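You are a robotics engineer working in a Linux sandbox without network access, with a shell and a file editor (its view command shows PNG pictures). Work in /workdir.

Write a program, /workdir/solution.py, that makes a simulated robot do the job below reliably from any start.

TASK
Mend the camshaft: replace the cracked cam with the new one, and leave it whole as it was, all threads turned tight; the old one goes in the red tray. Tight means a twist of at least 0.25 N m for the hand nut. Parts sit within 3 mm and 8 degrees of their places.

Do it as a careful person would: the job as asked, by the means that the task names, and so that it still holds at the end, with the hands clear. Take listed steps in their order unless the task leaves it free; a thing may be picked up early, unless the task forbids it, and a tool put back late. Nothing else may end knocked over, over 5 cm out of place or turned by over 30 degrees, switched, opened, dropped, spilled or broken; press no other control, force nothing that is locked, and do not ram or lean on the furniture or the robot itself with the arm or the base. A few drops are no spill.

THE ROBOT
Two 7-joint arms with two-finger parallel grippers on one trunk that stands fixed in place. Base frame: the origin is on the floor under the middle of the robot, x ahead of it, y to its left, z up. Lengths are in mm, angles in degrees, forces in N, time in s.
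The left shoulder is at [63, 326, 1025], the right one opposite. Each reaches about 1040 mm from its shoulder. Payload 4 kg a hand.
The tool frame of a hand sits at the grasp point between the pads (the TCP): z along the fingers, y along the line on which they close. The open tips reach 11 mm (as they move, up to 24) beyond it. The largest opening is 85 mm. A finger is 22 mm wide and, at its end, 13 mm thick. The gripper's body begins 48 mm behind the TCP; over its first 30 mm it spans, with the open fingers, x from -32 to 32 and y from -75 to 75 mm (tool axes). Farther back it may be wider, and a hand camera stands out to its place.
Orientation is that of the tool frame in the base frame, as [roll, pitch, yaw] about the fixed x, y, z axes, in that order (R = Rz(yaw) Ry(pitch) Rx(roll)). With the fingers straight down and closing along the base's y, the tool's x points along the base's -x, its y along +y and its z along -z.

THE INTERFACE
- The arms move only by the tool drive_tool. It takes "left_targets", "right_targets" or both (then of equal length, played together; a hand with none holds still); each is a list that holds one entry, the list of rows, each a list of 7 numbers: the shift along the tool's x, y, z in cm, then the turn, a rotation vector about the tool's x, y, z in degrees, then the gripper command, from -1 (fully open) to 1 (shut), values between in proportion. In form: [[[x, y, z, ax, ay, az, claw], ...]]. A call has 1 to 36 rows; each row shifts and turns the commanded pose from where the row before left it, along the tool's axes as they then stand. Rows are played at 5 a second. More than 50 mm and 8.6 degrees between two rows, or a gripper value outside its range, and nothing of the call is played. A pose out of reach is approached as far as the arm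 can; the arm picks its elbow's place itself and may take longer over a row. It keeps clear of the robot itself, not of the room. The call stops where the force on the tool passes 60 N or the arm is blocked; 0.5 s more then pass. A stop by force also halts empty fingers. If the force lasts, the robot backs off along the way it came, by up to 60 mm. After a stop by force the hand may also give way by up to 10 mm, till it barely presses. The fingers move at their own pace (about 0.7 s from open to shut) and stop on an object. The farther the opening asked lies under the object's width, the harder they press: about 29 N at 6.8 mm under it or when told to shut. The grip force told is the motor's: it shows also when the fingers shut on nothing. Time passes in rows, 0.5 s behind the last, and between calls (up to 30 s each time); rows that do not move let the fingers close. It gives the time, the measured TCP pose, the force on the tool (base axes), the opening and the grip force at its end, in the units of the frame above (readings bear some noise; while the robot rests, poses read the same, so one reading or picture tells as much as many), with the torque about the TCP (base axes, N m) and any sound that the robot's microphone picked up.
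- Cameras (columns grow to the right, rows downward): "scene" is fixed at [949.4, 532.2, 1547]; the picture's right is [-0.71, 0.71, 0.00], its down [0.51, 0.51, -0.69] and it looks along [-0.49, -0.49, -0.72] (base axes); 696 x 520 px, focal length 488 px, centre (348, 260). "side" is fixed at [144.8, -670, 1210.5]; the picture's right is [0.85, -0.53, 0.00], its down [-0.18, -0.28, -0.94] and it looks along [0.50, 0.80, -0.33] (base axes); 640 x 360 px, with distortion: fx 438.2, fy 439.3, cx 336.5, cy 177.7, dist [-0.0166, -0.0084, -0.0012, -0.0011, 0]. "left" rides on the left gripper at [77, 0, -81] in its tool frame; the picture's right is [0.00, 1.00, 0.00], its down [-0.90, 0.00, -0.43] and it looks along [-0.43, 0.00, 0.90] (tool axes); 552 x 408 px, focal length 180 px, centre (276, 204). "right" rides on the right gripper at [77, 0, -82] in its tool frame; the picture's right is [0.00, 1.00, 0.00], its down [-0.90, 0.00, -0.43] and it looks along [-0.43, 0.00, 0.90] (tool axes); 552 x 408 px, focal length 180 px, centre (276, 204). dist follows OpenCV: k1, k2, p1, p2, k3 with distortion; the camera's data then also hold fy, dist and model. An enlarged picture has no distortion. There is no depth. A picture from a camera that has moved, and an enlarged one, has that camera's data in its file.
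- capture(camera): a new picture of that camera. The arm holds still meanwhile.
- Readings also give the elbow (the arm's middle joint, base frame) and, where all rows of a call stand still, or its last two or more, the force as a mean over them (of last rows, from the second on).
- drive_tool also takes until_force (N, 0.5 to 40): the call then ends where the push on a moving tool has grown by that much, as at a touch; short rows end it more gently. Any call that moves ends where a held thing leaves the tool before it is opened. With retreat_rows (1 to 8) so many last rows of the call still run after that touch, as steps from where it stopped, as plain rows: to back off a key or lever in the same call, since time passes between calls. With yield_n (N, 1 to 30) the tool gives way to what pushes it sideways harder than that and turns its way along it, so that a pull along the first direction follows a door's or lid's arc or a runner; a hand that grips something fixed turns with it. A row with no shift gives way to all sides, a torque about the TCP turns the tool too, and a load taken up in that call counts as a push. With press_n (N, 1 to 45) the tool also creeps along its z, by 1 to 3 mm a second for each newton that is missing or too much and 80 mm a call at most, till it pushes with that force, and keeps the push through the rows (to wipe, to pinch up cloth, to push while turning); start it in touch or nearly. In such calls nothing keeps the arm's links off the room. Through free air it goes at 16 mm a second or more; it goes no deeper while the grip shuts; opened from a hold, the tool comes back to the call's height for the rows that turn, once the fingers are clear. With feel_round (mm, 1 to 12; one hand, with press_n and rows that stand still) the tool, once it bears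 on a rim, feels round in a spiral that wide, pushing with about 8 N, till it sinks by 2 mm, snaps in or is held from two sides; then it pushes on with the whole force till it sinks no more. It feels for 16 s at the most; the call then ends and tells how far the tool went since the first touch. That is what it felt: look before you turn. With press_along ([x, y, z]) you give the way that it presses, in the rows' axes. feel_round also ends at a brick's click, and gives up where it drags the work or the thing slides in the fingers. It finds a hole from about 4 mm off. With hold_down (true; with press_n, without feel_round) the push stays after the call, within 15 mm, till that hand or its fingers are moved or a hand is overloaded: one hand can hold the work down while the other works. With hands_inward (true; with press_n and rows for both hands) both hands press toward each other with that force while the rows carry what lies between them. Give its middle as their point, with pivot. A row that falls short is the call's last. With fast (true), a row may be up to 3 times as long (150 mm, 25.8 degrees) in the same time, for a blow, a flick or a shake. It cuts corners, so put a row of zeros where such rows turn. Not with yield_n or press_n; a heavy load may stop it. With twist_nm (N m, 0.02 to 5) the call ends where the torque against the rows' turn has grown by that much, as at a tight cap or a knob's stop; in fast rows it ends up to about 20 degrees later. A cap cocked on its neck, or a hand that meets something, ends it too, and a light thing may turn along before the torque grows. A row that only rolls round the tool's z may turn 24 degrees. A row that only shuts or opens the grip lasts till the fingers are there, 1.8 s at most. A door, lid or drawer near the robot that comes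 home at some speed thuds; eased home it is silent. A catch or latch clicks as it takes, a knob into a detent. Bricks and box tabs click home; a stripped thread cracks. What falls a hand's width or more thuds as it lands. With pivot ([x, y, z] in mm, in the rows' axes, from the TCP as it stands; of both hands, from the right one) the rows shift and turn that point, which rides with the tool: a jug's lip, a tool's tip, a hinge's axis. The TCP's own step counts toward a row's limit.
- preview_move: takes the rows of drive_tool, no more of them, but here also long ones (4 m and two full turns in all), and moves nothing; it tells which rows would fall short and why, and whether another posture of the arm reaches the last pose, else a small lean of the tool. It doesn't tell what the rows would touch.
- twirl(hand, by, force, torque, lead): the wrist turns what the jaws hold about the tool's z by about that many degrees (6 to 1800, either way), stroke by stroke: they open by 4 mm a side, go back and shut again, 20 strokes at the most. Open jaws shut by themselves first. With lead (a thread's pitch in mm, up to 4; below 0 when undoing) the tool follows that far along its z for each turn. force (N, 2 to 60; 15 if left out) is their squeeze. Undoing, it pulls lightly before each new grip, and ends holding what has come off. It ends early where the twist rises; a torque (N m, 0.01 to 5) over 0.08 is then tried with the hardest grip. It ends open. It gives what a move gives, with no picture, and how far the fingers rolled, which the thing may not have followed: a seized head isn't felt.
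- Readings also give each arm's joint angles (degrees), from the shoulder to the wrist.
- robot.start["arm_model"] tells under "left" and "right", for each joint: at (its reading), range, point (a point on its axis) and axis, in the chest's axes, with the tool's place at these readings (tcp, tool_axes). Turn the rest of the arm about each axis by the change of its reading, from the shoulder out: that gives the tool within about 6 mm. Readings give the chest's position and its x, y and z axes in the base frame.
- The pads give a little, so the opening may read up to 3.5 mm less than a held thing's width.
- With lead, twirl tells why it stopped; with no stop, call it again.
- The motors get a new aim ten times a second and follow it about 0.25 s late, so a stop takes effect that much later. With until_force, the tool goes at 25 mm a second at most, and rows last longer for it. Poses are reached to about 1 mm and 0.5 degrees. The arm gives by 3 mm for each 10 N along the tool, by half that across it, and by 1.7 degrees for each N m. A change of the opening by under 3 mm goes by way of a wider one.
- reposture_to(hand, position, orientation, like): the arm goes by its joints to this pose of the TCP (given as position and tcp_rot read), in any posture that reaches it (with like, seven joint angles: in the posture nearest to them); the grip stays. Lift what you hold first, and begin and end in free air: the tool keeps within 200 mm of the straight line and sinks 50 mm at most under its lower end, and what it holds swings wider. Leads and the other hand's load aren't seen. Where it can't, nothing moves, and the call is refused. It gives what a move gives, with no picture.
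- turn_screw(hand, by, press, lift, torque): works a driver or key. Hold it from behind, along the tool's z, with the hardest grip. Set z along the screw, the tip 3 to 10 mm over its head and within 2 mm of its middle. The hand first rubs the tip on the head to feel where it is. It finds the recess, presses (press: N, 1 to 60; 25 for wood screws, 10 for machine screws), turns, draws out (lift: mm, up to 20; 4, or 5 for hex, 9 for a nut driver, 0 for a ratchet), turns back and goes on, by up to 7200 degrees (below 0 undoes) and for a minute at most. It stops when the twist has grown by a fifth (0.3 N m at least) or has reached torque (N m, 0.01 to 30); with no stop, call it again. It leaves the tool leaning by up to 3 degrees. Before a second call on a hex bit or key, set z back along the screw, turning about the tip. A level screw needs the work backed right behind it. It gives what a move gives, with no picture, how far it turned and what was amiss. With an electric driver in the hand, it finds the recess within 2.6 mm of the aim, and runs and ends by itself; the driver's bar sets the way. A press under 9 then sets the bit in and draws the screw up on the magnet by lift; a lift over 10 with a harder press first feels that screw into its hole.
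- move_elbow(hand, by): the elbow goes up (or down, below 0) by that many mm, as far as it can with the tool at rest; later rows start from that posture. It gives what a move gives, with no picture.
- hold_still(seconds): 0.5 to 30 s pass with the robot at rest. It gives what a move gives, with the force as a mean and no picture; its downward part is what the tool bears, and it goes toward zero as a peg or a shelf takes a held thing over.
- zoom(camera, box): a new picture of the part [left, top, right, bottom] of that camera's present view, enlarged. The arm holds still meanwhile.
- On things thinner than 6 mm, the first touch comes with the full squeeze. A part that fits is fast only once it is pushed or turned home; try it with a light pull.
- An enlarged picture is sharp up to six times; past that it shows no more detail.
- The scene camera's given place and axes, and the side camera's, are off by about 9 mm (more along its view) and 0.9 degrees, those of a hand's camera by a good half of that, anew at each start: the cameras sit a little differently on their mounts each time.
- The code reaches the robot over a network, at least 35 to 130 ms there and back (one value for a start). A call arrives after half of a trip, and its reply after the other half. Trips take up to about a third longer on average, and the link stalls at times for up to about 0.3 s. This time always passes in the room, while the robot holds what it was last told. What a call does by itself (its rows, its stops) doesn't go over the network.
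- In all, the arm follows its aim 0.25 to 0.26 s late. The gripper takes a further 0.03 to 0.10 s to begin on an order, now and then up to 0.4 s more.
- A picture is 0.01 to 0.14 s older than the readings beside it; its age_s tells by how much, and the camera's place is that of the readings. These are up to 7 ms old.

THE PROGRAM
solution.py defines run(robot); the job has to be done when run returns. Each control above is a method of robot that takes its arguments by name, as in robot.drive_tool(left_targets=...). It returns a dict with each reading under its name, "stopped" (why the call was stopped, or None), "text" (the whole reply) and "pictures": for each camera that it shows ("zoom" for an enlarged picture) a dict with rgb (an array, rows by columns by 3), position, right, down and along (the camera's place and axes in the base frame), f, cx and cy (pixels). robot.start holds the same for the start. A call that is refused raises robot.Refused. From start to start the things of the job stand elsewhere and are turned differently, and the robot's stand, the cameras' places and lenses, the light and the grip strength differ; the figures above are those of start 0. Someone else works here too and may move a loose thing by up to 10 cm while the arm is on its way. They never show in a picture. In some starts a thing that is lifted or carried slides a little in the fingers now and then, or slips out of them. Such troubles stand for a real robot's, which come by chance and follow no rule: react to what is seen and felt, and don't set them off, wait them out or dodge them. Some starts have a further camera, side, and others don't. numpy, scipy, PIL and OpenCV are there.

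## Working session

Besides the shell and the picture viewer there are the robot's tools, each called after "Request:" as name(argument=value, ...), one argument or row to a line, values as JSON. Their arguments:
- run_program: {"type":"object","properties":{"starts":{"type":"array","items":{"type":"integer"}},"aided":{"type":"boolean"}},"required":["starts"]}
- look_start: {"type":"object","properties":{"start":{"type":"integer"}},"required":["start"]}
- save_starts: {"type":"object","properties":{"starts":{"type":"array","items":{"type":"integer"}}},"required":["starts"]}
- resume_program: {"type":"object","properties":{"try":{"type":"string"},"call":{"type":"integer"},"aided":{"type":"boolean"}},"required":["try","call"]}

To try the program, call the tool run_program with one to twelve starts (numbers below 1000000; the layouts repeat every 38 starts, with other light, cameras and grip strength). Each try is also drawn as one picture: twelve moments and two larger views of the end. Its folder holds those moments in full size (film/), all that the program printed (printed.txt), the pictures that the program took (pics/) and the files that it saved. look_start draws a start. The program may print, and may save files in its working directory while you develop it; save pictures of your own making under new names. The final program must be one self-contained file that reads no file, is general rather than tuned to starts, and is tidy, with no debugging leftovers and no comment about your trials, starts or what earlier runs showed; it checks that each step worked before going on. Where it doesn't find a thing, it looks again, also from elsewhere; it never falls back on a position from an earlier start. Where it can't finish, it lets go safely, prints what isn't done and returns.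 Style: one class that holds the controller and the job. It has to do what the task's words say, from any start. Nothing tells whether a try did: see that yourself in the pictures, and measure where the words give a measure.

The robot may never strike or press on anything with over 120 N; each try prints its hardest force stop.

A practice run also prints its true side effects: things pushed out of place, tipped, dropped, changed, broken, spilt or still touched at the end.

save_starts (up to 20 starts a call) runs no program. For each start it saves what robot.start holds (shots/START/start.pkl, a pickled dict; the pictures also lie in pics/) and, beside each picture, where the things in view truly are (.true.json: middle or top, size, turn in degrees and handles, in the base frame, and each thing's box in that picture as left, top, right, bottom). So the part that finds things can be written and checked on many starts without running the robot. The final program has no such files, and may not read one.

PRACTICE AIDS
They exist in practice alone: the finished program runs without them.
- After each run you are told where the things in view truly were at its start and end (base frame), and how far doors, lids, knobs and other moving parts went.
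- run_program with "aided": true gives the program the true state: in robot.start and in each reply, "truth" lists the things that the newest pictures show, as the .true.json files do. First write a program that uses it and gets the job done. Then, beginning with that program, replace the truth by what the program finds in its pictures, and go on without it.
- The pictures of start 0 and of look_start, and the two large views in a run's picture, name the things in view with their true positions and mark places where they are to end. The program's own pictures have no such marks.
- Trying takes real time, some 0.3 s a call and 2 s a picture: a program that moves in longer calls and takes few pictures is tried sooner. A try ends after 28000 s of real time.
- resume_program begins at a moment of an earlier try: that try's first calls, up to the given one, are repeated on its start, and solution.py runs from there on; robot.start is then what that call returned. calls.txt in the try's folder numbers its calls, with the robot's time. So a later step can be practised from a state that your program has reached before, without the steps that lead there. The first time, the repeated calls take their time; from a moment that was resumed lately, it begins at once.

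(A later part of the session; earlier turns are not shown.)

```bash
cd /workdir && awk '/== transfer new cam/{f=1} f' runs/011_start44/trace.txt | grep -v "engage\|reposture\|firm\|fit_rest\|lay table\|picked" | sed 's/stopped in //' | cut -c1-170 | head -90; echo; grep -B3 -A4 "left the tool" runs/011_start52/trace.txt | cut -c1-200
```

```text
[550 #156] == transfer new cam table -> shaft [780.1 247.  738.3] 23
[558 #161] pick new cam (15, 0.0) 383
[583 #172] fit_held new cam q 0.74 shift [-2.3 -2.   3.2] rot [-0.5  0.1 -0.7]
[587 #174]   stop row 8 (left hand): TOUCH [652.1 276.  764.7] [0.7, 0.9, 0.7] [-0.05, -0.01, 0.01] 41.5 []
[592 #177] == transfer new cam table -> shaft [650.2 273.4 738.6] -111
[610 #183] pick new cam (55, 0.0) 39
[630 #193] fit_held new cam q 0.65 shift [-1.1 -1.2  0.4] rot [-0.  -0.  -9.2]
[639 #195] slide to 26.0 left 0.0 part-base [-0.3 -0.1 26. ]
[646 #196] slide to 168.0 left 0.0 part-base [ -0.3  -0.3 168.2]
[646 #197] fit_held new cam q 0.66 shift [-0.3  0.3  0.3] rot [-0.  -0.  -0.2]
[655 #199] slide to 26.0 left 0.0 part-base [ 0.1 -0.  26. ]
[662 #200] slide to 168.0 left 0.0 part-base [ -0.1  -0.2 167.9]
[662 #201] fit_held new cam q 0.67 shift [0.1 0.1 0.2] rot [-0.  -0.  -0.2]
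[671 #203] slide to 26.0 left 0.0 part-base [-0.1 -0.1 26. ]
[678 #204] slide to 168.0 left 0.0 part-base [ -0.1   0.3 168.1]
[678 #204] EXC RuntimeError('the new cam does not go down to its seat')
[680 #205] slide to 168.1 left 0.0 part-base [ -0.1   0.6 168.1]
[687 #209] fit_held new cam q 0.66 shift [-0.3  0.3  0.2] rot [-0.  -0.  -0.3]
[692 #211]   stop row 9 (left hand): TOUCH [747.5 165.8 763.7] [0.0, -0.5, -0.5] [-0.02, 0.0, -0.01] 41.6 []
[696 #214] == transfer new cam table -> shaft [756.9 164.5 741.2] -166
[696 #215] pick new cam (55, 0.0) -16
[714 #225] fit_held new cam q 0.63 shift [ 0.6 -1.  -0. ] rot [ 0.  -0.  -9.3]
[723 #227]   stop row 31 (left hand): TOUCH [672.8 -95.7 795.7] [-0.1, 1.3, 0.5] [0.03, 0.02, 0.04] 41.7 []
[723 #227] slide to 26.0 left 3.9 part-base [-0.3 -0.1 29.9]
[731 #229] == transfer spacer tube table -> shaft [769.8  69.6 738.2] -170
[742 #235] pick spacer tube (30, 0.0) -20
[761 #245] fit_held spacer tube q 0.55 shift [-1.1 -1.8  0.1] rot [-0.1 -0.   0. ]
[770 #247] slide to 42.0 left 0.0 part-base [ 0.2 -0.1 42. ]
[776 #248] slide to 168.0 left 0.0 part-base [  0.3   0.1 168. ]
[776 #249] fit_held spacer tube q 0.6 shift [-0. -0.  2.] rot [-0.2 -0.2  0. ]
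[785 #251] slide to 42.0 left 0.0 part-base [ 0.1 -0.1 42. ]
[791 #252] slide to 168.0 left 0.0 part-base [  0.2   0.  168.1]
[791 #253] fit_held spacer tube q 0.57 shift [ 0.  -0.3 -0.1] rot [ 0.  0. -0.]
[800 #255] slide to 42.0 left 0.0 part-base [ 0.1  0.2 42. ]
[806 #256] slide to 168.0 left 0.0 part-base [  0.    0.2 167.9]
[806 #256] EXC RuntimeError('the spacer tube does not go down to its seat')
[808 #257] slide to 168.0 left 0.0 part-base [ -0.    0.3 168.4]
[814 #261] fit_held spacer tube q 0.56 shift [ 0.   0.3 -0. ] rot [-0.  0. -0.]
[818 #263]   stop row 9 (left hand): TOUCH [766.   70.5 806.3] [-0.6, -0.2, 1.5] [0.02, -0.02, 0.02] 29.9 []
[823 #266] == transfer spacer tube table -> shaft [770.6  68.4 740.9] -168
[823 #267] pick spacer tube (30, 0.0) -18
[841 #277] fit_held spacer tube q 0.54 shift [-0.7 -0.4 -0.1] rot [-0.1 -0.   0. ]
[849 #279] slide to 42.0 left 0.0 part-base [ 0.2 -0.2 42. ]
[856 #280] slide to 168.0 left 0.0 part-base [  0.   -0.2 168.1]
[856 #281] fit_held spacer tube q 0.56 shift [ 0.2 -0.1 -0.1] rot [-0.  0. -0.]
[864 #283] slide to 42.0 left 0.0 part-base [-0.   0.1 42. ]
[871 #284] slide to 168.0 left 0.0 part-base [  0.    0.4 168. ]
[871 #285] fit_held spacer tube q 0.55 shift [ 0.   0.2 -0.1] rot [-0.1 -0.   0. ]
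[879 #287] slide to 42.0 left 0.0 part-base [ 0.1  0.  42. ]
[886 #288] slide to 168.0 left 0.0 part-base [ -0.1   0.1 168.2]
[886 #288] EXC RuntimeError('the spacer tube does not go down to its seat')
[887 #289] slide to 168.2 left 0.0 part-base [ -0.3   0.2 168.3]
[894 #293] fit_held spacer tube q 0.54 shift [ 0.2  0.1 -0.1] rot [-0.  -0.1  0. ]
[898 #295]   stop row 9 (left hand): TOUCH [765.8  70.  809.3] [0.3, 0.3, 0.2] [-0.02, 0.0, -0.01] 30.0 []
[902 #298] == transfer spacer tube table -> shaft [769.9  68.2 740.9] -168
[902 #299] pick spacer tube (30, 0.0) -18
[920 #309] fit_held spacer tube q 0.57 shift [-0.5 -0.7 -0.4] rot [-0.9 -1.2  0. ]
[928 #311]   stop row 27 (left hand): TOUCH [681.  -97.9 854.8] [-0.5, 0.7, 0.2] [-0.04, -0.06, -0.01] 29.5 []
[928 #311] slide to 42.0 left 3.5 part-base [-0.3  0.2 45.5]
[934 #313] == transfer upper cam table -> shaft [659.5 138.3 738.4] -140
[934 #314] pick upper cam (30, 0.0) 10
[956 #325] fit_held upper cam q 0.64 shift [-1.6 -0.8  3.3] rot [ 0.2  0.5 -6. ]
[961 #327]   stop row 10 (left hand): TOUCH [680.7 -97.9 894.3] [-0.3, 0.8, -0.5] [0.02, 0.0, 0.02] 42.1 []
[962 #328]   still [-1.2  1.  -0.9] [0.03, -0.02, -0.01]
[963 #329]   stop row 3 (left hand): TOUCH [681.4 -98.8 896.3] [-1.1, -0.7, 1.2] [0.01, 0.01, -0.01] 42.1 []
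[964 #330]   still [-0.2  0.1  0.1] [0.03, 0.01, 0.01]
[965 #331]   stop row 3 (left hand): TOUCH [680.9 -98.  894.6] [-1.5, 0.4, -0.2] [0.01, 0.03, 0.01] 42.1 []
[966 #332]   still [-1.3  0.4 -0.3] [-0.01, 0.04, 0.01]
[967 #333]   stop row 3 (left hand): TOUCH [680.9 -98.2 895.8] [-1.7, -0.3, 0.9] [-0.01, 0.03, 0.05] 42.1 []
[968 #334]   still [-0.5 -0.2  0.2] [0.01, -0.02, 0.02]
[970 #335]   stop row 3 (left hand): TOUCH [680.7 -98.  894.4] [-1.1, 1.1, -1.0] [-0.01, 0.01, 0.02] 42.1 []
[971 #336]   still [-0.9  0.7 -0.9] [0.03, 0.05, -0.02]
[973 #337] slide to 102.0 left 0.0 part-base [  0.1  -0.1 102. ]
[977 #338] slide to 168.0 left 0.0 part-base [  0.5  -0.  168.4]
[977 #339] fit_held upper cam q 0.71 shift [0.1 0.1 0. ] rot [-0.   0.  -0.2]
[984 #341] slide to 102.0 left 0.0 part-base [  0.3   0.3 102. ]
[987 #342] slide to 168.0 left 0.0 part-base [  0.1   0.4 168.1]
[987 #343] fit_held upper cam q 0.68 shift [ 0.   0.  -0.1] rot [-0.   0.  -0.1]
[994 #345]   stop row 16 (left hand): TOUCH [680.4 -98.  872. ] [-0.4, 0.7, 0.1] [0.02, -0.02, -0.04] 42.1 []
[994 #345] slide to 102.0 left 4.2 part-base [ -0.1   0.2 106.2]
[999 #347] == transfer bearing bush table -> shaft [685.3  44.3 738.2] -170
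[999 #348] pick bearing bush (30, 0.0) -10
[1020 #359] fit_held bearing bush q 0.7 shift [-0.8 -1.2  2.1] rot [0.2 0.4 0. ]
[1025 #361] slide to 118.0 left 0.0 part-base [  0.  -0. 118.]
[1028 #362] slide to 168.0 left 0.0 part-base [ -0.    0.2 168. ]
[1028 #363] fit_held bearing bush q 0.69 shift [ 0.5 -0.1  0. ] rot [ 0.  0. -0.]
[1034 #365] slide to 118.0 left 0.0 part-base [ -0.2   0.2 118. ]
[1037 #366] slide to 168.0 left 0.0 part-base [ -0.1   0.1 167.9]
[1037 #367] fit_held bearing bush q 0.68 shift [-0.1  0.2  0. ] rot [ 0.  0. -0.]
[1042 #369] slide to 118.0 left 0.0 part-base [ -0.1   0.1 118. ]

[555 #167] pick new cam (55, 0.0) 100
[566 #171] fit_rest new cam q 0.68 [358.8 559.2 740.7] shift [ 0.7 -0.6 -0.4] rot [ 0.  -0.   0.3] True
[574 #175] picked True 41.5 [54.2, 90.1, -54.1, 21.1, 12.1, 35.0, 56.2]
[577 #176]   stop stopped in row 9 (right hand): the held thing left the tool; the commanded pose is now the measured one [360.1 547.2 926.9] [-0.4, 0.3, -0.3] [0.0, 0.0, -0.01] 30.5 ['heard: thud']
[577 #176] EXC RuntimeError('the new cam slipped out of the fingers')
[586 #181] engage left False True [-55.9, 5.4, 12.4, 87.1, -1.1, 87.6, 2.0]
[591 #186] fit_rest new cam q 0.67 [353.8 558.1 741.1] shift [ 0.2 -0.4  0. ] rot [ 0.  -0.   0.3] True
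[591 #186] == transfer new cam table -> shaft [353.8 558.1 741.1] -80
```

```bash
cd /workdir && awk '/== transfer spacer tube table/{f=1} f' runs/011_start42/trace.txt | grep -v "engage\|reposture\|firm\|fit_rest\|lay table\|picked" | sed 's/stopped in //' | cut -c1-170 | head -26; grep -h "fit_held" runs/011_*/trace.txt | sed 's/.*fit_held//' | awk '{print}' | grep -v "rot \[ *-\?0\.[0-3]\? \+-\?0\.[0-3]\? " | cut -c1-100
```

```text
[586 #181] == transfer spacer tube table -> shaft [522.3 277.3 740. ] -150
[598 #187] pick spacer tube (30, 0.0) 420
[616 #197] fit_held spacer tube q 0.58 shift [-1.2  0.8 -4. ] rot [ 0.1 -0.1 -0. ]
[625 #199] slide to 42.0 left 0.0 part-base [ 0.   0.2 42. ]
[631 #200] slide to 168.0 left 0.0 part-base [  0.    0.1 168.1]
[631 #201] fit_held spacer tube q 0.55 shift [-0.   0.2  0.1] rot [ 0.  -0.1 -0. ]
[640 #203] slide to 42.0 left 0.0 part-base [-0.1 -0.1 42. ]
[646 #204] slide to 168.0 left 0.0 part-base [ -0.4  -0.2 168.1]
[646 #205] fit_held spacer tube q 0.56 shift [-0.3 -0.   0. ] rot [ 0.1 -0.  -0. ]
[655 #207] slide to 42.0 left 0.0 part-base [-0.1  0.1 42.5]
[661 #208] slide to 168.0 left 0.0 part-base [ -0.5  -0.1 167.7]
[661 #208] EXC RuntimeError('the spacer tube does not go down to its seat')
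[662 #209] slide to 168.0 left 0.0 part-base [ -0.7  -0.2 168.1]
[669 #213] fit_held spacer tube q 0.55 shift [ 0.2 -0.1  0.1] rot [ 0.1  0.  -0. ]
[673 #215]   stop row 9 (right hand): TOUCH [423.3 -96.7 807.5] [-0.9, 0.6, 0.5] [0.0, 0.01, 0.01] 29.2 []
[677 #218] == transfer spacer tube table -> shaft [426.8 -94.2 738.9] 177
[689 #224] pick spacer tube (30, 0.0) 417
[707 #234] fit_held spacer tube q 0.59 shift [-0.   0.3 -0.1] rot [ 0.  -0.1 -0. ]
[716 #236]   stop row 28 (right hand): TOUCH [482.7  45.9 852.8] [-0.5, 0.2, 0.3] [0.02, -0.02, 0.03] 28.9 []
[716 #236] slide to 42.0 left 4.0 part-base [ 0.2  0.  46. ]
[722 #238] == transfer upper cam table -> shaft [ 619.4 -141.8  740.3] 141
[722 #239] pick upper cam (30, 0.0) 351
[743 #250] fit_held upper cam q 0.6 shift [-0.4  0.3 -0. ] rot [0.  0.  0.4]
[749 #252]   stop row 15 (right hand): TOUCH [482.6  48.7 872.5] [-0.7, -1.2, 0.4] [0.0, 0.0, 0.04] 42.9 []
[749 #252] slide to 102.0 left 5.1 part-base [ -0.2  -0.1 107.1]
[754 #254] == transfer bearing bush table -> shaft [619.7 -34.5 740. ] -180
 bearing bush q 0.69 shift [-0.1 -0.6 -1.6] rot [ 0.3 -0.9 -0. ]
 spacer tube q 0.65 shift [-0.5  0.2 -1.9] rot [-0.  -0.4 -0. ]
 cracked cam q 0.73 shift [-1.9  3.1  0.2] rot [-2.1 -1.9  0.2]
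 hand nut q 0.72 shift [ 0.6 -0.1  3. ] rot [ 0.  -0.4 -0. ]
 new cam q 0.74 shift [-2.3 -2.   3.2] rot [-0.5  0.1 -0.7]
 spacer tube q 0.57 shift [-0.5 -0.7 -0.4] rot [-0.9 -1.2  0. ]
 upper cam q 0.64 shift [-1.6 -0.8  3.3] rot [ 0.2  0.5 -6. ]
 bearing bush q 0.7 shift [-0.8 -1.2  2.1] rot [0.2 0.4 0. ]
 spacer tube q 0.56 shift [-1.3  0.9 -2.5] rot [ 0.1 -1.1 -0. ]
 cracked cam q 0.79 shift [-9.   2.8 -1.4] rot [-0.5 -2.2  0. ]
 new cam q 0.69 shift [ 0.6 -0.4 -1.9] rot [ 0.4 -0.5 -0.6]
 bearing bush q 0.74 shift [-1.9  1.8 -1.6] rot [ 0.9 -0.1 -0. ]
```

```bash
cd /workdir && ls && cat build.sh && wc -l src/* && cat src/a_head.py src/a2_init.py
```

```text
build.sh
dev
pics
runs
shots
solution.py
src
start0
#!/bin/sh
cd /workdir
cat src/a_head.py src/a2_init.py src/b_vision.py src/b2_table.py src/c_survey.py src/d_plan.py src/e_job.py > dev/sol.py
if [ "$1" = final ]; then cp dev/sol.py solution.py; else cat dev/sol.py dev/${1:-dbg}.py > solution.py; fi
python3 -m pyflakes dev/sol.py 2>/dev/null; python3 -c "import ast;ast.parse(open('/workdir/solution.py').read())"; wc -l dev/sol.py
  277 src/a2_init.py
   99 src/a_head.py
   73 src/b2_table.py
  199 src/b_vision.py
  149 src/c_survey.py
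  104 src/d_plan.py
  256 src/e_job.py
 1157 total
"""Mend the upright camshaft: swap the cracked cam for the new one and rebuild the stack.

Lengths are in mm and angles in degrees. A pose is a pair (position, rotation matrix).
A part's frame lies at the middle of its lower face, z along its bore, x toward a cam's nose.
"""
import itertools

import cv2
import numpy as np
from scipy import ndimage
from scipy.optimize import least_squares
from scipy.spatial.transform import Rotation

UP = np.array([0.0, 0.0, 1.0])
HANDS = ('left', 'right')
MIRROR = {'left': -1, 'right': 1}

# The fixture, with heights above the table.
PLATE_HALF, PLATE_TOP = 65.0, 8.0
BOLTS = np.array([[53.0, 53.0, 11.0], [-53.0, 53.0, 11.0], [-53.0, -53.0, 11.0], [53.0, -53.0, 11.0]])
SQUARE_TOP, STUD_TOP, PITCH = 128.0, 154.0, 1.5
TRAY_HALF, TRAY_RIM, TRAY_FLOOR = np.array([75.0, 60.0]), 35.0, 4.0


def turn(axis, angle):
    """Rotation matrix about a unit axis."""
    return cv2.Rodrigues(np.asarray(axis, float) * np.radians(angle))[0]


def rotvec(matrix):
    return Rotation.from_matrix(matrix).as_rotvec(degrees=True)


def wrap(angle, period=360.0):
    return (angle + period / 2) % period - period / 2


def bearing(vector):
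    return float(np.degrees(np.arctan2(vector[1], vector[0])))


def heading(angle):
    return np.array([np.cos(np.radians(angle)), np.sin(np.radians(angle)), 0.0])


def attitude(azimuth, tilt):
    """Tool axes with the fingers leaning from straight down toward the azimuth, camera uppermost."""
    return turn(UP, azimuth) @ turn([0, 1, 0], -tilt) @ np.diag([1.0, -1.0, -1.0])


def compose(a, b):
    return a[0] + a[1] @ b[0], a[1] @ b[1]


def invert(a):
    return -a[1].T @ a[0], a[1].T


def raised(pose, by):
    return pose[0] + by * UP, pose[1]


def tip_reach(opening):
    """How far the finger tips stand beyond the TCP."""
    return 24.0 - 13.0 * (opening / 85.0) ** 2


def circle(radius, start=0.0, stop=360.0):
    angles = np.radians(np.linspace(start, stop, 73))
    return radius * np.column_stack([np.cos(angles), np.sin(angles)])


def contour(corners, spacing):
    """Evenly spaced points and tangents along an anticlockwise closed polygon."""
    corners = np.vstack([corners, corners[:1]])
    run = np.r_[0, np.cumsum(np.linalg.norm(np.diff(corners, axis=0), axis=1))]
    along = np.arange(spacing / 2, run[-1], spacing)
    points, ahead = (np.column_stack([np.interp(s, run, corners[:, 0]), np.interp(s, run, corners[:, 1]), 0 * s])
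                     for s in (along, along + 0.01))
    return points, (ahead - points) / np.linalg.norm(ahead - points, axis=1, keepdims=True)


CAM_OUTLINE = np.vstack([circle(20.9, 50, 310), [[42.8, -8.6], [44.6, -7.4], [45.3, -5.5],
                                                 [45.3, 5.5], [44.6, 7.4], [42.8, 8.6]]])
CAM_BORE = 8.5 * np.array([[1.0, 1.0], [-1.0, 1.0], [-1.0, -1.0], [1.0, -1.0]])

# width: between the pads; grip: height of the finger tips above the part's foot;
# skirt: height at which its flank begins; face: size of its top face, as a share of the outline.
PLAIN = dict(height=16.0, grip=3.0, skirt=0.0, face=1.0, keyed=False)
CAM = dict(PLAIN, outline=CAM_OUTLINE, bore=CAM_BORE, width=42.0, keyed=True)
SPACER = dict(PLAIN, outline=circle(14.9), bore=circle(12.2), width=30.0, height=60.0, grip=43.0)
BUSH = dict(PLAIN, outline=circle(17.9), bore=circle(12.2), width=36.0)
NUT = dict(PLAIN, outline=circle(20.5), bore=circle(5.25), width=42.0, height=24.0, grip=8.0, skirt=8.5, face=0.98)

# Styles of grasp with their costs: the fingers' lean from the vertical, and how much higher than usual they hold.
STYLES = {(30, 0.0): 0.0, (15, 0.0): 0.6, (0, 0.0): 1.0, (0, 7.0): 4.0, (55, 0.0): 1.5, (62, 0.0): 2.0}


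class CamshaftRepair:
    """Controller and job."""

    def __init__(self, robot):
        self.robot = robot
        self.now = dict(robot.start)
        self.arms = robot.start['arm_model']
        self.chest = (np.array(robot.start['chest position']), np.array(robot.start['chest axes']).T)
        self.shoulder = {h: self.chest[0] + self.chest[1] @ self.arms[h]['point'][1] for h in HANDS}
        self.aim = {h: self.pose(h) for h in HANDS}
        self.claw = {h: -1.0 for h in HANDS}
        self.hand = None
        self.held, self.hold = None, None
        self.mount, self.fixture = {}, {}
        self.first = {c: self.view_of(robot.start['pictures'][c], c) for c in ('scene',) + HANDS}
        self.lens = {h: compose(invert(self.pose(h)), self.first[h]['told']) for h in HANDS}
        self.base, self.nose = None, None
        self.tray, self.cells, self.room, self.inland = None, None, None, None
        self.tight = True

        def part(name, shape, seat, colour, tilts, where='shaft'):
            return dict(shape, name=name, seat=seat, colour=colour, tilts=tilts, where=where, pose=None)

        self.cracked = part('cracked cam', CAM, 30.0, 'brown', (55, 62))
        self.spare = part('new cam', CAM, 30.0, 'pale', (55, 62), where=None)
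        self.spacer = part('spacer tube', SPACER, 46.0, 'pale', (30,))
        self.cam = part('upper cam', CAM, 106.0, 'pale', (0, 15, 30))
        self.bush = part('bearing bush', BUSH, 122.0, 'brown', (0, 15, 30))
        self.nut = part('hand nut', NUT, 138.0, 'dark', (0,))
        self.parts = [self.cracked, self.spare, self.spacer, self.cam, self.bush, self.nut]

    @property
    def table(self):
        return self.base[2]

    def seat_of(self, part):
        return self.base + part['seat'] * UP, turn(UP, self.nose)

    def place_of(self, part):
        return self.seat_of(part) if part['where'] == 'shaft' else part['pose']

    # ------------------------------------------------------------------ arms

    def call(self, control, **arguments):
        reply = getattr(self.robot, control)(**arguments)
        self.now.update(reply)
        return reply

    def pose(self, hand):
        angles = self.now[hand + '_tcp_rot']
        return np.array(self.now[hand + '_position']), Rotation.from_euler('xyz', angles, degrees=True).as_matrix()

    def outward(self, hand, point):
        """Bearing of a point from the hand's shoulder."""
        return bearing(point - self.shoulder[hand])

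    def chain(self, hand, joints):
        """Tool pose, joint axes and joint places at the given joint angles."""
        arm, link, axes, places = self.arms[hand], self.chest, [], []
        for axis, point, angle in zip(np.array(arm['axis']), np.array(arm['point']), joints - np.array(arm['at'])):
            axes.append(link[1] @ axis)
            places.append(link[0] + link[1] @ point)
            rotation = turn(axis, angle)
            link = compose(link, (point - rotation @ point, rotation))
        return compose(link, (np.array(arm['tcp']), np.array(arm['tool_axes']).T)), np.array(axes), np.array(places)

    def solve(self, hand, goal, joints):
        """Elbow-up joint angles for a pose, well inside the joints' ranges, or None."""
        low, high = np.array(self.arms[hand]['range']).T + np.array([[8, 8, 8, 16, 8, 6, 10], [-8, -8, -8, -5, -8, -6, -10]])
        joints = np.array(joints, float)
        for _ in range(30):
            (position, rotation), axes, places = self.chain(hand, joints)
            error = np.r_[(goal[0] - position) / 300, np.radians(rotvec(goal[1] @ rotation.T))]
            if np.linalg.norm(error) < 0.004:
                return joints
            jacobian = np.vstack([np.cross(axes, position - places).T / 300, axes.T]) * [1, 1, 0, 1, 1, 1, 1]
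            step = np.degrees(jacobian.T @ np.linalg.solve(jacobian @ jacobian.T + 1e-3 * np.eye(6), error))
            joints = np.clip(joints + step * min(1.0, 25 / np.abs(step).max()), low, high)
        return None

    def posture(self, hand, goal, flipped):
        """Joint angles for a pose with the wrist bent down or, for steep side grasps, flipped up."""
        if np.linalg.norm(goal[0] - 310 * goal[1][:, 2] - self.shoulder[hand]) > 735:
            return None
        outward = self.outward(hand, goal[0])
        swivel = 0 if flipped else wrap(bearing(np.cross(UP, goal[1][:, 1])) - outward)
        seed = [outward * MIRROR[hand], 40, 0, 90, 0, -45 if flipped else 55, swivel * MIRROR[hand]]
        joints = self.solve(hand, goal, seed)
        return joints if joints is not None and joints[5] * (-1 if flipped else 1) > 10 else None

    def path(self, hand, start, goal, stride, swing, eased=False):
        """Poses from start to goal, turning about the vertical the way that the last joint has room for."""
        outward = [self.outward(hand, p) for p, _ in (start, goal)]
        facing = [wrap(bearing(np.cross(UP, r[:, 1])) - out) for (_, r), out in zip((start, goal), outward)]
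        yaw = facing[1] - facing[0] + wrap(outward[1] - outward[0])
        lean = rotvec(start[1].T @ turn(UP, -yaw) @ goal[1])
        count = max(np.linalg.norm(goal[0] - start[0]) / stride, (abs(yaw) + np.linalg.norm(lean)) / swing, 1.0)
        shares = np.linspace(0, 1, int(np.ceil(count * (1.5 if eased else 1))) + 1)[1:]
        if eased:
            shares = shares ** 2 * (3 - 2 * shares)
        return [(start[0] + s * (goal[0] - start[0]),
                 turn(UP, s * yaw) @ start[1] @ Rotation.from_rotvec(s * lean, degrees=True).as_matrix()) for s in shares]

    def rows(self, hand, poses):
        steps = (compose(invert(a), b) for a, b in zip([self.aim[hand]] + poses, poses))
        return [[*(shift / 10).tolist(), *rotvec(rotation).tolist(), self.claw[hand]] for shift, rotation in steps]

    def in_reach(self, hand, goals):
        """Whether the arm, as it stands, can pass through these poses."""
        poses = [p for a, b in zip([self.aim[hand]] + goals, goals) for p in self.path(hand, a, b, 200, 45)]
        reply = self.robot.preview_move(**{hand + '_targets': [self.rows(hand, poses)[:36]]})
        return 'every row is in reach' in reply['text']

    def move(self, goal, stride=45.0, touch=None, hand=None):
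        """Go straight to a pose. Returns True where a touch of the given force ended the move."""
        hand = hand or self.hand
        return self.follow(hand, self.path(hand, self.aim[hand], goal, stride, 8.0, eased=touch is None), touch)

    def follow(self, hand, poses, touch=None):
        start, goal = self.aim[hand], poses[-1]
        rows = self.rows(hand, poses) + [[0.0] * 6 + [self.claw[hand]]] * 3
        options = {'until_force': touch} if touch else {}
        for first in range(0, len(rows), 36):
            reply = self.call('drive_tool', **{hand + '_targets': [rows[first:first + 36]]}, **options)
            if reply['stopped'] or 'out of reach' in reply['text']:
                self.aim[hand] = self.pose(hand)
                self.check_hold(str(reply['stopped']))
                if touch and 'as much as was asked' in str(reply['stopped']):
                    way = (goal[0] - start[0]) / max(np.linalg.norm(goal[0] - start[0]), 1e-6)
                    self.aim[hand] = (start[0] + way * (way @ (self.aim[hand][0] - start[0])), goal[1])
                    return True
                raise RuntimeError(reply['stopped'] or f'the {hand} hand fell short of its aim')
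        position, rotation = self.pose(hand)
        trust = 0.0 if np.linalg.norm(self.force(hand)) > 1.5 else 0.4
        self.aim[hand] = (goal[0] + trust * (position - goal[0]),
                          Rotation.from_rotvec(trust * rotvec(rotation @ goal[1].T), degrees=True).as_matrix() @ goal[1])
        self.check_hold()
        return False

    def unwind(self, hand):
        """Roll the hand back where its last joint is near the end of its range."""
        wound = self.now[hand + '_joint angles'][6] * MIRROR[hand]
        if abs(wound) > 100:
            position, rotation = self.aim[hand]
            self.follow(hand, [(position, rotation @ turn(UP, angle)) for angle in np.linspace(0, wound, 17)[1:]])

    def force(self, hand):
        return np.array(self.now.get(hand + '_mean force', self.now[hand + '_force']))

    def fingers(self, opening):
        """Ask for an opening; returns the one reached."""
        hand = self.hand
        self.claw[hand] = float(np.clip(1 - 2 * opening / 85, -1, 1))
        return self.call('drive_tool', **{hand + '_targets': [[[0.0] * 6 + [self.claw[hand]]] * 3]})[hand + '_opening']

    def check_hold(self, why=''):
        if self.held and (self.now[self.hand + '_opening'] < self.held['width'] - 8 or 'left the tool' in why):
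            part, self.held = self.held, None
            part.update(where=None, pose=compose(self.pose(self.hand), self.hold))
            raise RuntimeError(f"the {part['name']} slipped out of the fingers")

    def reposture(self, hand, goal, flipped):
        joints = self.posture(hand, goal, flipped)
        like = {} if joints is None else {'like': joints.tolist()}
        angles = Rotation.from_matrix(goal[1]).as_euler('xyz', degrees=True)
        try:
            self.call('reposture_to', hand=hand, position=goal[0].tolist(), orientation=angles.tolist(), **like)
        except self.robot.Refused:
            return False
        self.aim[hand] = self.pose(hand)
        return True

    def rest_pose(self, hand, flipped):
        """High up, and off to the hand's own side of the work."""
        azimuth = self.outward(hand, self.base) + (50 if hand == 'left' else -50)
        position = self.shoulder[hand] + (600 if flipped else 350) * heading(azimuth)
        return np.r_[position[:2], self.table + 380], attitude(azimuth, 60 if flipped else 0)

    def flipped(self, hand):
        return self.now[hand + '_joint angles'][5] < 0

    def withdraw(self, hand):
        """Take a hand up and away from the work."""
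        goal = self.rest_pose(hand, self.flipped(hand))
        if np.linalg.norm(self.aim[hand][0] - goal[0]) < 30:
            return
        climb = self.table + 230 - self.aim[hand][0][2]
        if climb > 5:
            inward = 0.4 * max(climb - 60, 0) * heading(self.outward(hand, self.aim[hand][0]))
            above = raised(self.aim[hand], climb)
            self.move(above if self.in_reach(hand, [above]) else (above[0] - inward, above[1]), hand=hand)
        if self.in_reach(hand, [goal]):
            self.move(goal, hand=hand)
        elif not self.reposture(hand, goal, self.flipped(hand)):
            raise RuntimeError(f'the {hand} hand cannot withdraw')

    def engage(self, hand, flipped, goals):
        """Make this the working hand, in a posture from which it reaches the given poses."""
        self.withdraw('left' if hand == 'right' else 'right')
        self.hand = hand
        self.base, self.nose = self.fixture.get(hand, (self.base, self.nose))
        joints = self.now[hand + '_joint angles']
        easy = self.flipped(hand) == flipped and joints[1] > -25 and abs(joints[2]) < 55
        if easy and self.in_reach(hand, self.route(goals[0]) + goals[1:]):
            return True
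        self.withdraw(hand)
        front = (goals[0][0] - 80 * heading(self.outward(hand, goals[0][0])))[:2]
        for goal in ((np.r_[front, self.table + 340], goals[0][1]), self.rest_pose(hand, flipped)):
            if self.posture(hand, goal, flipped) is not None and self.reposture(hand, goal, flipped):
                break
        return self.in_reach(hand, self.route(goals[0]) + goals[1:])

    # ------------------------------------------------------------------ keeping clear

    def obstacles(self, but=None):
        """Upright prisms: middle with the height of the top, yaw, half sides, rounding."""
        stack = max([p['seat'] + p['height'] for p in self.parts if p['where'] == 'shaft' and p is not but] + [0.0])
        prisms = [(self.base + PLATE_TOP * UP, self.nose, (PLATE_HALF, PLATE_HALF), 0.0)]
        prisms += [(self.base + turn(UP, self.nose) @ bolt + UP, 0.0, (0, 0), 7.0) for bolt in BOLTS]
        prisms += [(self.base + top * UP, 0.0, (0, 0), radius)
                   for top, radius in ((30, 30.0), (stack, 21.0), (SQUARE_TOP + 4, 11.5), (STUD_TOP, 5.0))]
        if self.tray:
            for k in range(4):
                yaw = bearing(self.tray[1][:, 0]) + 90 * k
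                wall = self.tray[0] + (TRAY_HALF[k % 2] - 2) * heading(yaw) + TRAY_RIM * UP
                prisms.append((wall, yaw, (0, TRAY_HALF[1 - k % 2]), 3.0))
        for part in self.parts:
            if part is not but and part['where'] in ('shaft', 'table'):
                prisms.append(self.prism(part, self.place_of(part)))
        return prisms

    @staticmethod
    def prism(part, pose):
        nose = 12.0 * part['keyed']
        return (pose[0] + pose[1] @ [nose, 0, part['height']], bearing(pose[1][:, 0]), (nose, 0), part['width'] / 2)

    @staticmethod
    def hull(opening):
        """Points that fill the hand, in the tool frame."""
        pad, tip = opening / 2, tip_reach(opening)
        boxes = [(-20, 20, -44, 44, -100, -47), (-55, -31, -17, 17, -120, -80), (65, 99, -13, 13, -116, -81),
                 (-38, 38, -38, 38, -220, -100), (38, 78, -45, 45, -165, -137)]
        for s in (1, -1):
            boxes += [(-11, 11, s * pad, s * (pad + 13), tip - 40, tip), (-9, 9, s * 62, s * 76, -95, -30),
                      (-14, 14, s * (pad + 4), s * (pad + 33), tip - 57, tip - 38)]
        return np.vstack([np.stack(np.meshgrid(*(np.linspace(a, b, int(abs(b - a) / 16) + 2)
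                                                 for a, b in zip(box[::2], box[1::2]))), -1).reshape(-1, 3) for box in boxes])

    def clearance(self, points, prisms, terrain=True):
        """Least gap between the points and the prisms, or what rises behind the bare table."""
        gap = np.inf
        behind = points[(points - self.base) @ heading(self.nose) < -40]
        if terrain and self.inland is not None and len(behind):
            rise = np.minimum(-2.5 * (self.charted(self.inland, behind) + 10), 280)
            gap = np.min(behind[:, 2] - self.table - rise, where=rise > 0, initial=gap)
        for top, yaw, half, rounding in prisms:
            local = (points - top) @ turn(UP, yaw)
            beside = np.linalg.norm(np.maximum(np.abs(local[:, :2]) - half, 0), axis=1) - rounding
            gap = min(gap, np.maximum(beside, local[:, 2]).min())
        return gap

    def route(self, goal, start=None):
        """Up, across and down to a pose, as low as leaves a margin over everything on the way."""
        hand, start = self.hand, start or self.aim[self.hand]
        points = self.hull(self.now[hand + '_opening'])
        if self.held:
            points = np.vstack([points, (contour(self.held['outline'], 8.0)[0] - 3 * UP) @ self.hold[1].T + self.hold[0]])
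        prisms = self.obstacles()
        for z in np.arange(min(start[0][2], goal[0][2], self.table + 290), self.table + 300, 10.0):
            over = [raised(end, max(z - end[0][2], 0)) for end in (start, goal)]
            swept = np.vstack([points @ r.T + p for p, r in self.path(hand, over[0], over[1], 20, 12)])
            if self.clearance(swept, prisms) > 10 and swept[:, 2].min() > self.table + 20:
                break
        return [o for o, end in zip(over, (start, goal)) if o[0][2] > end[0][2] + 1] + [goal]

    def travel(self, goal):
        for pose in self.route(goal):
            self.move(pose, stride=35.0 if self.held else 45.0)
```

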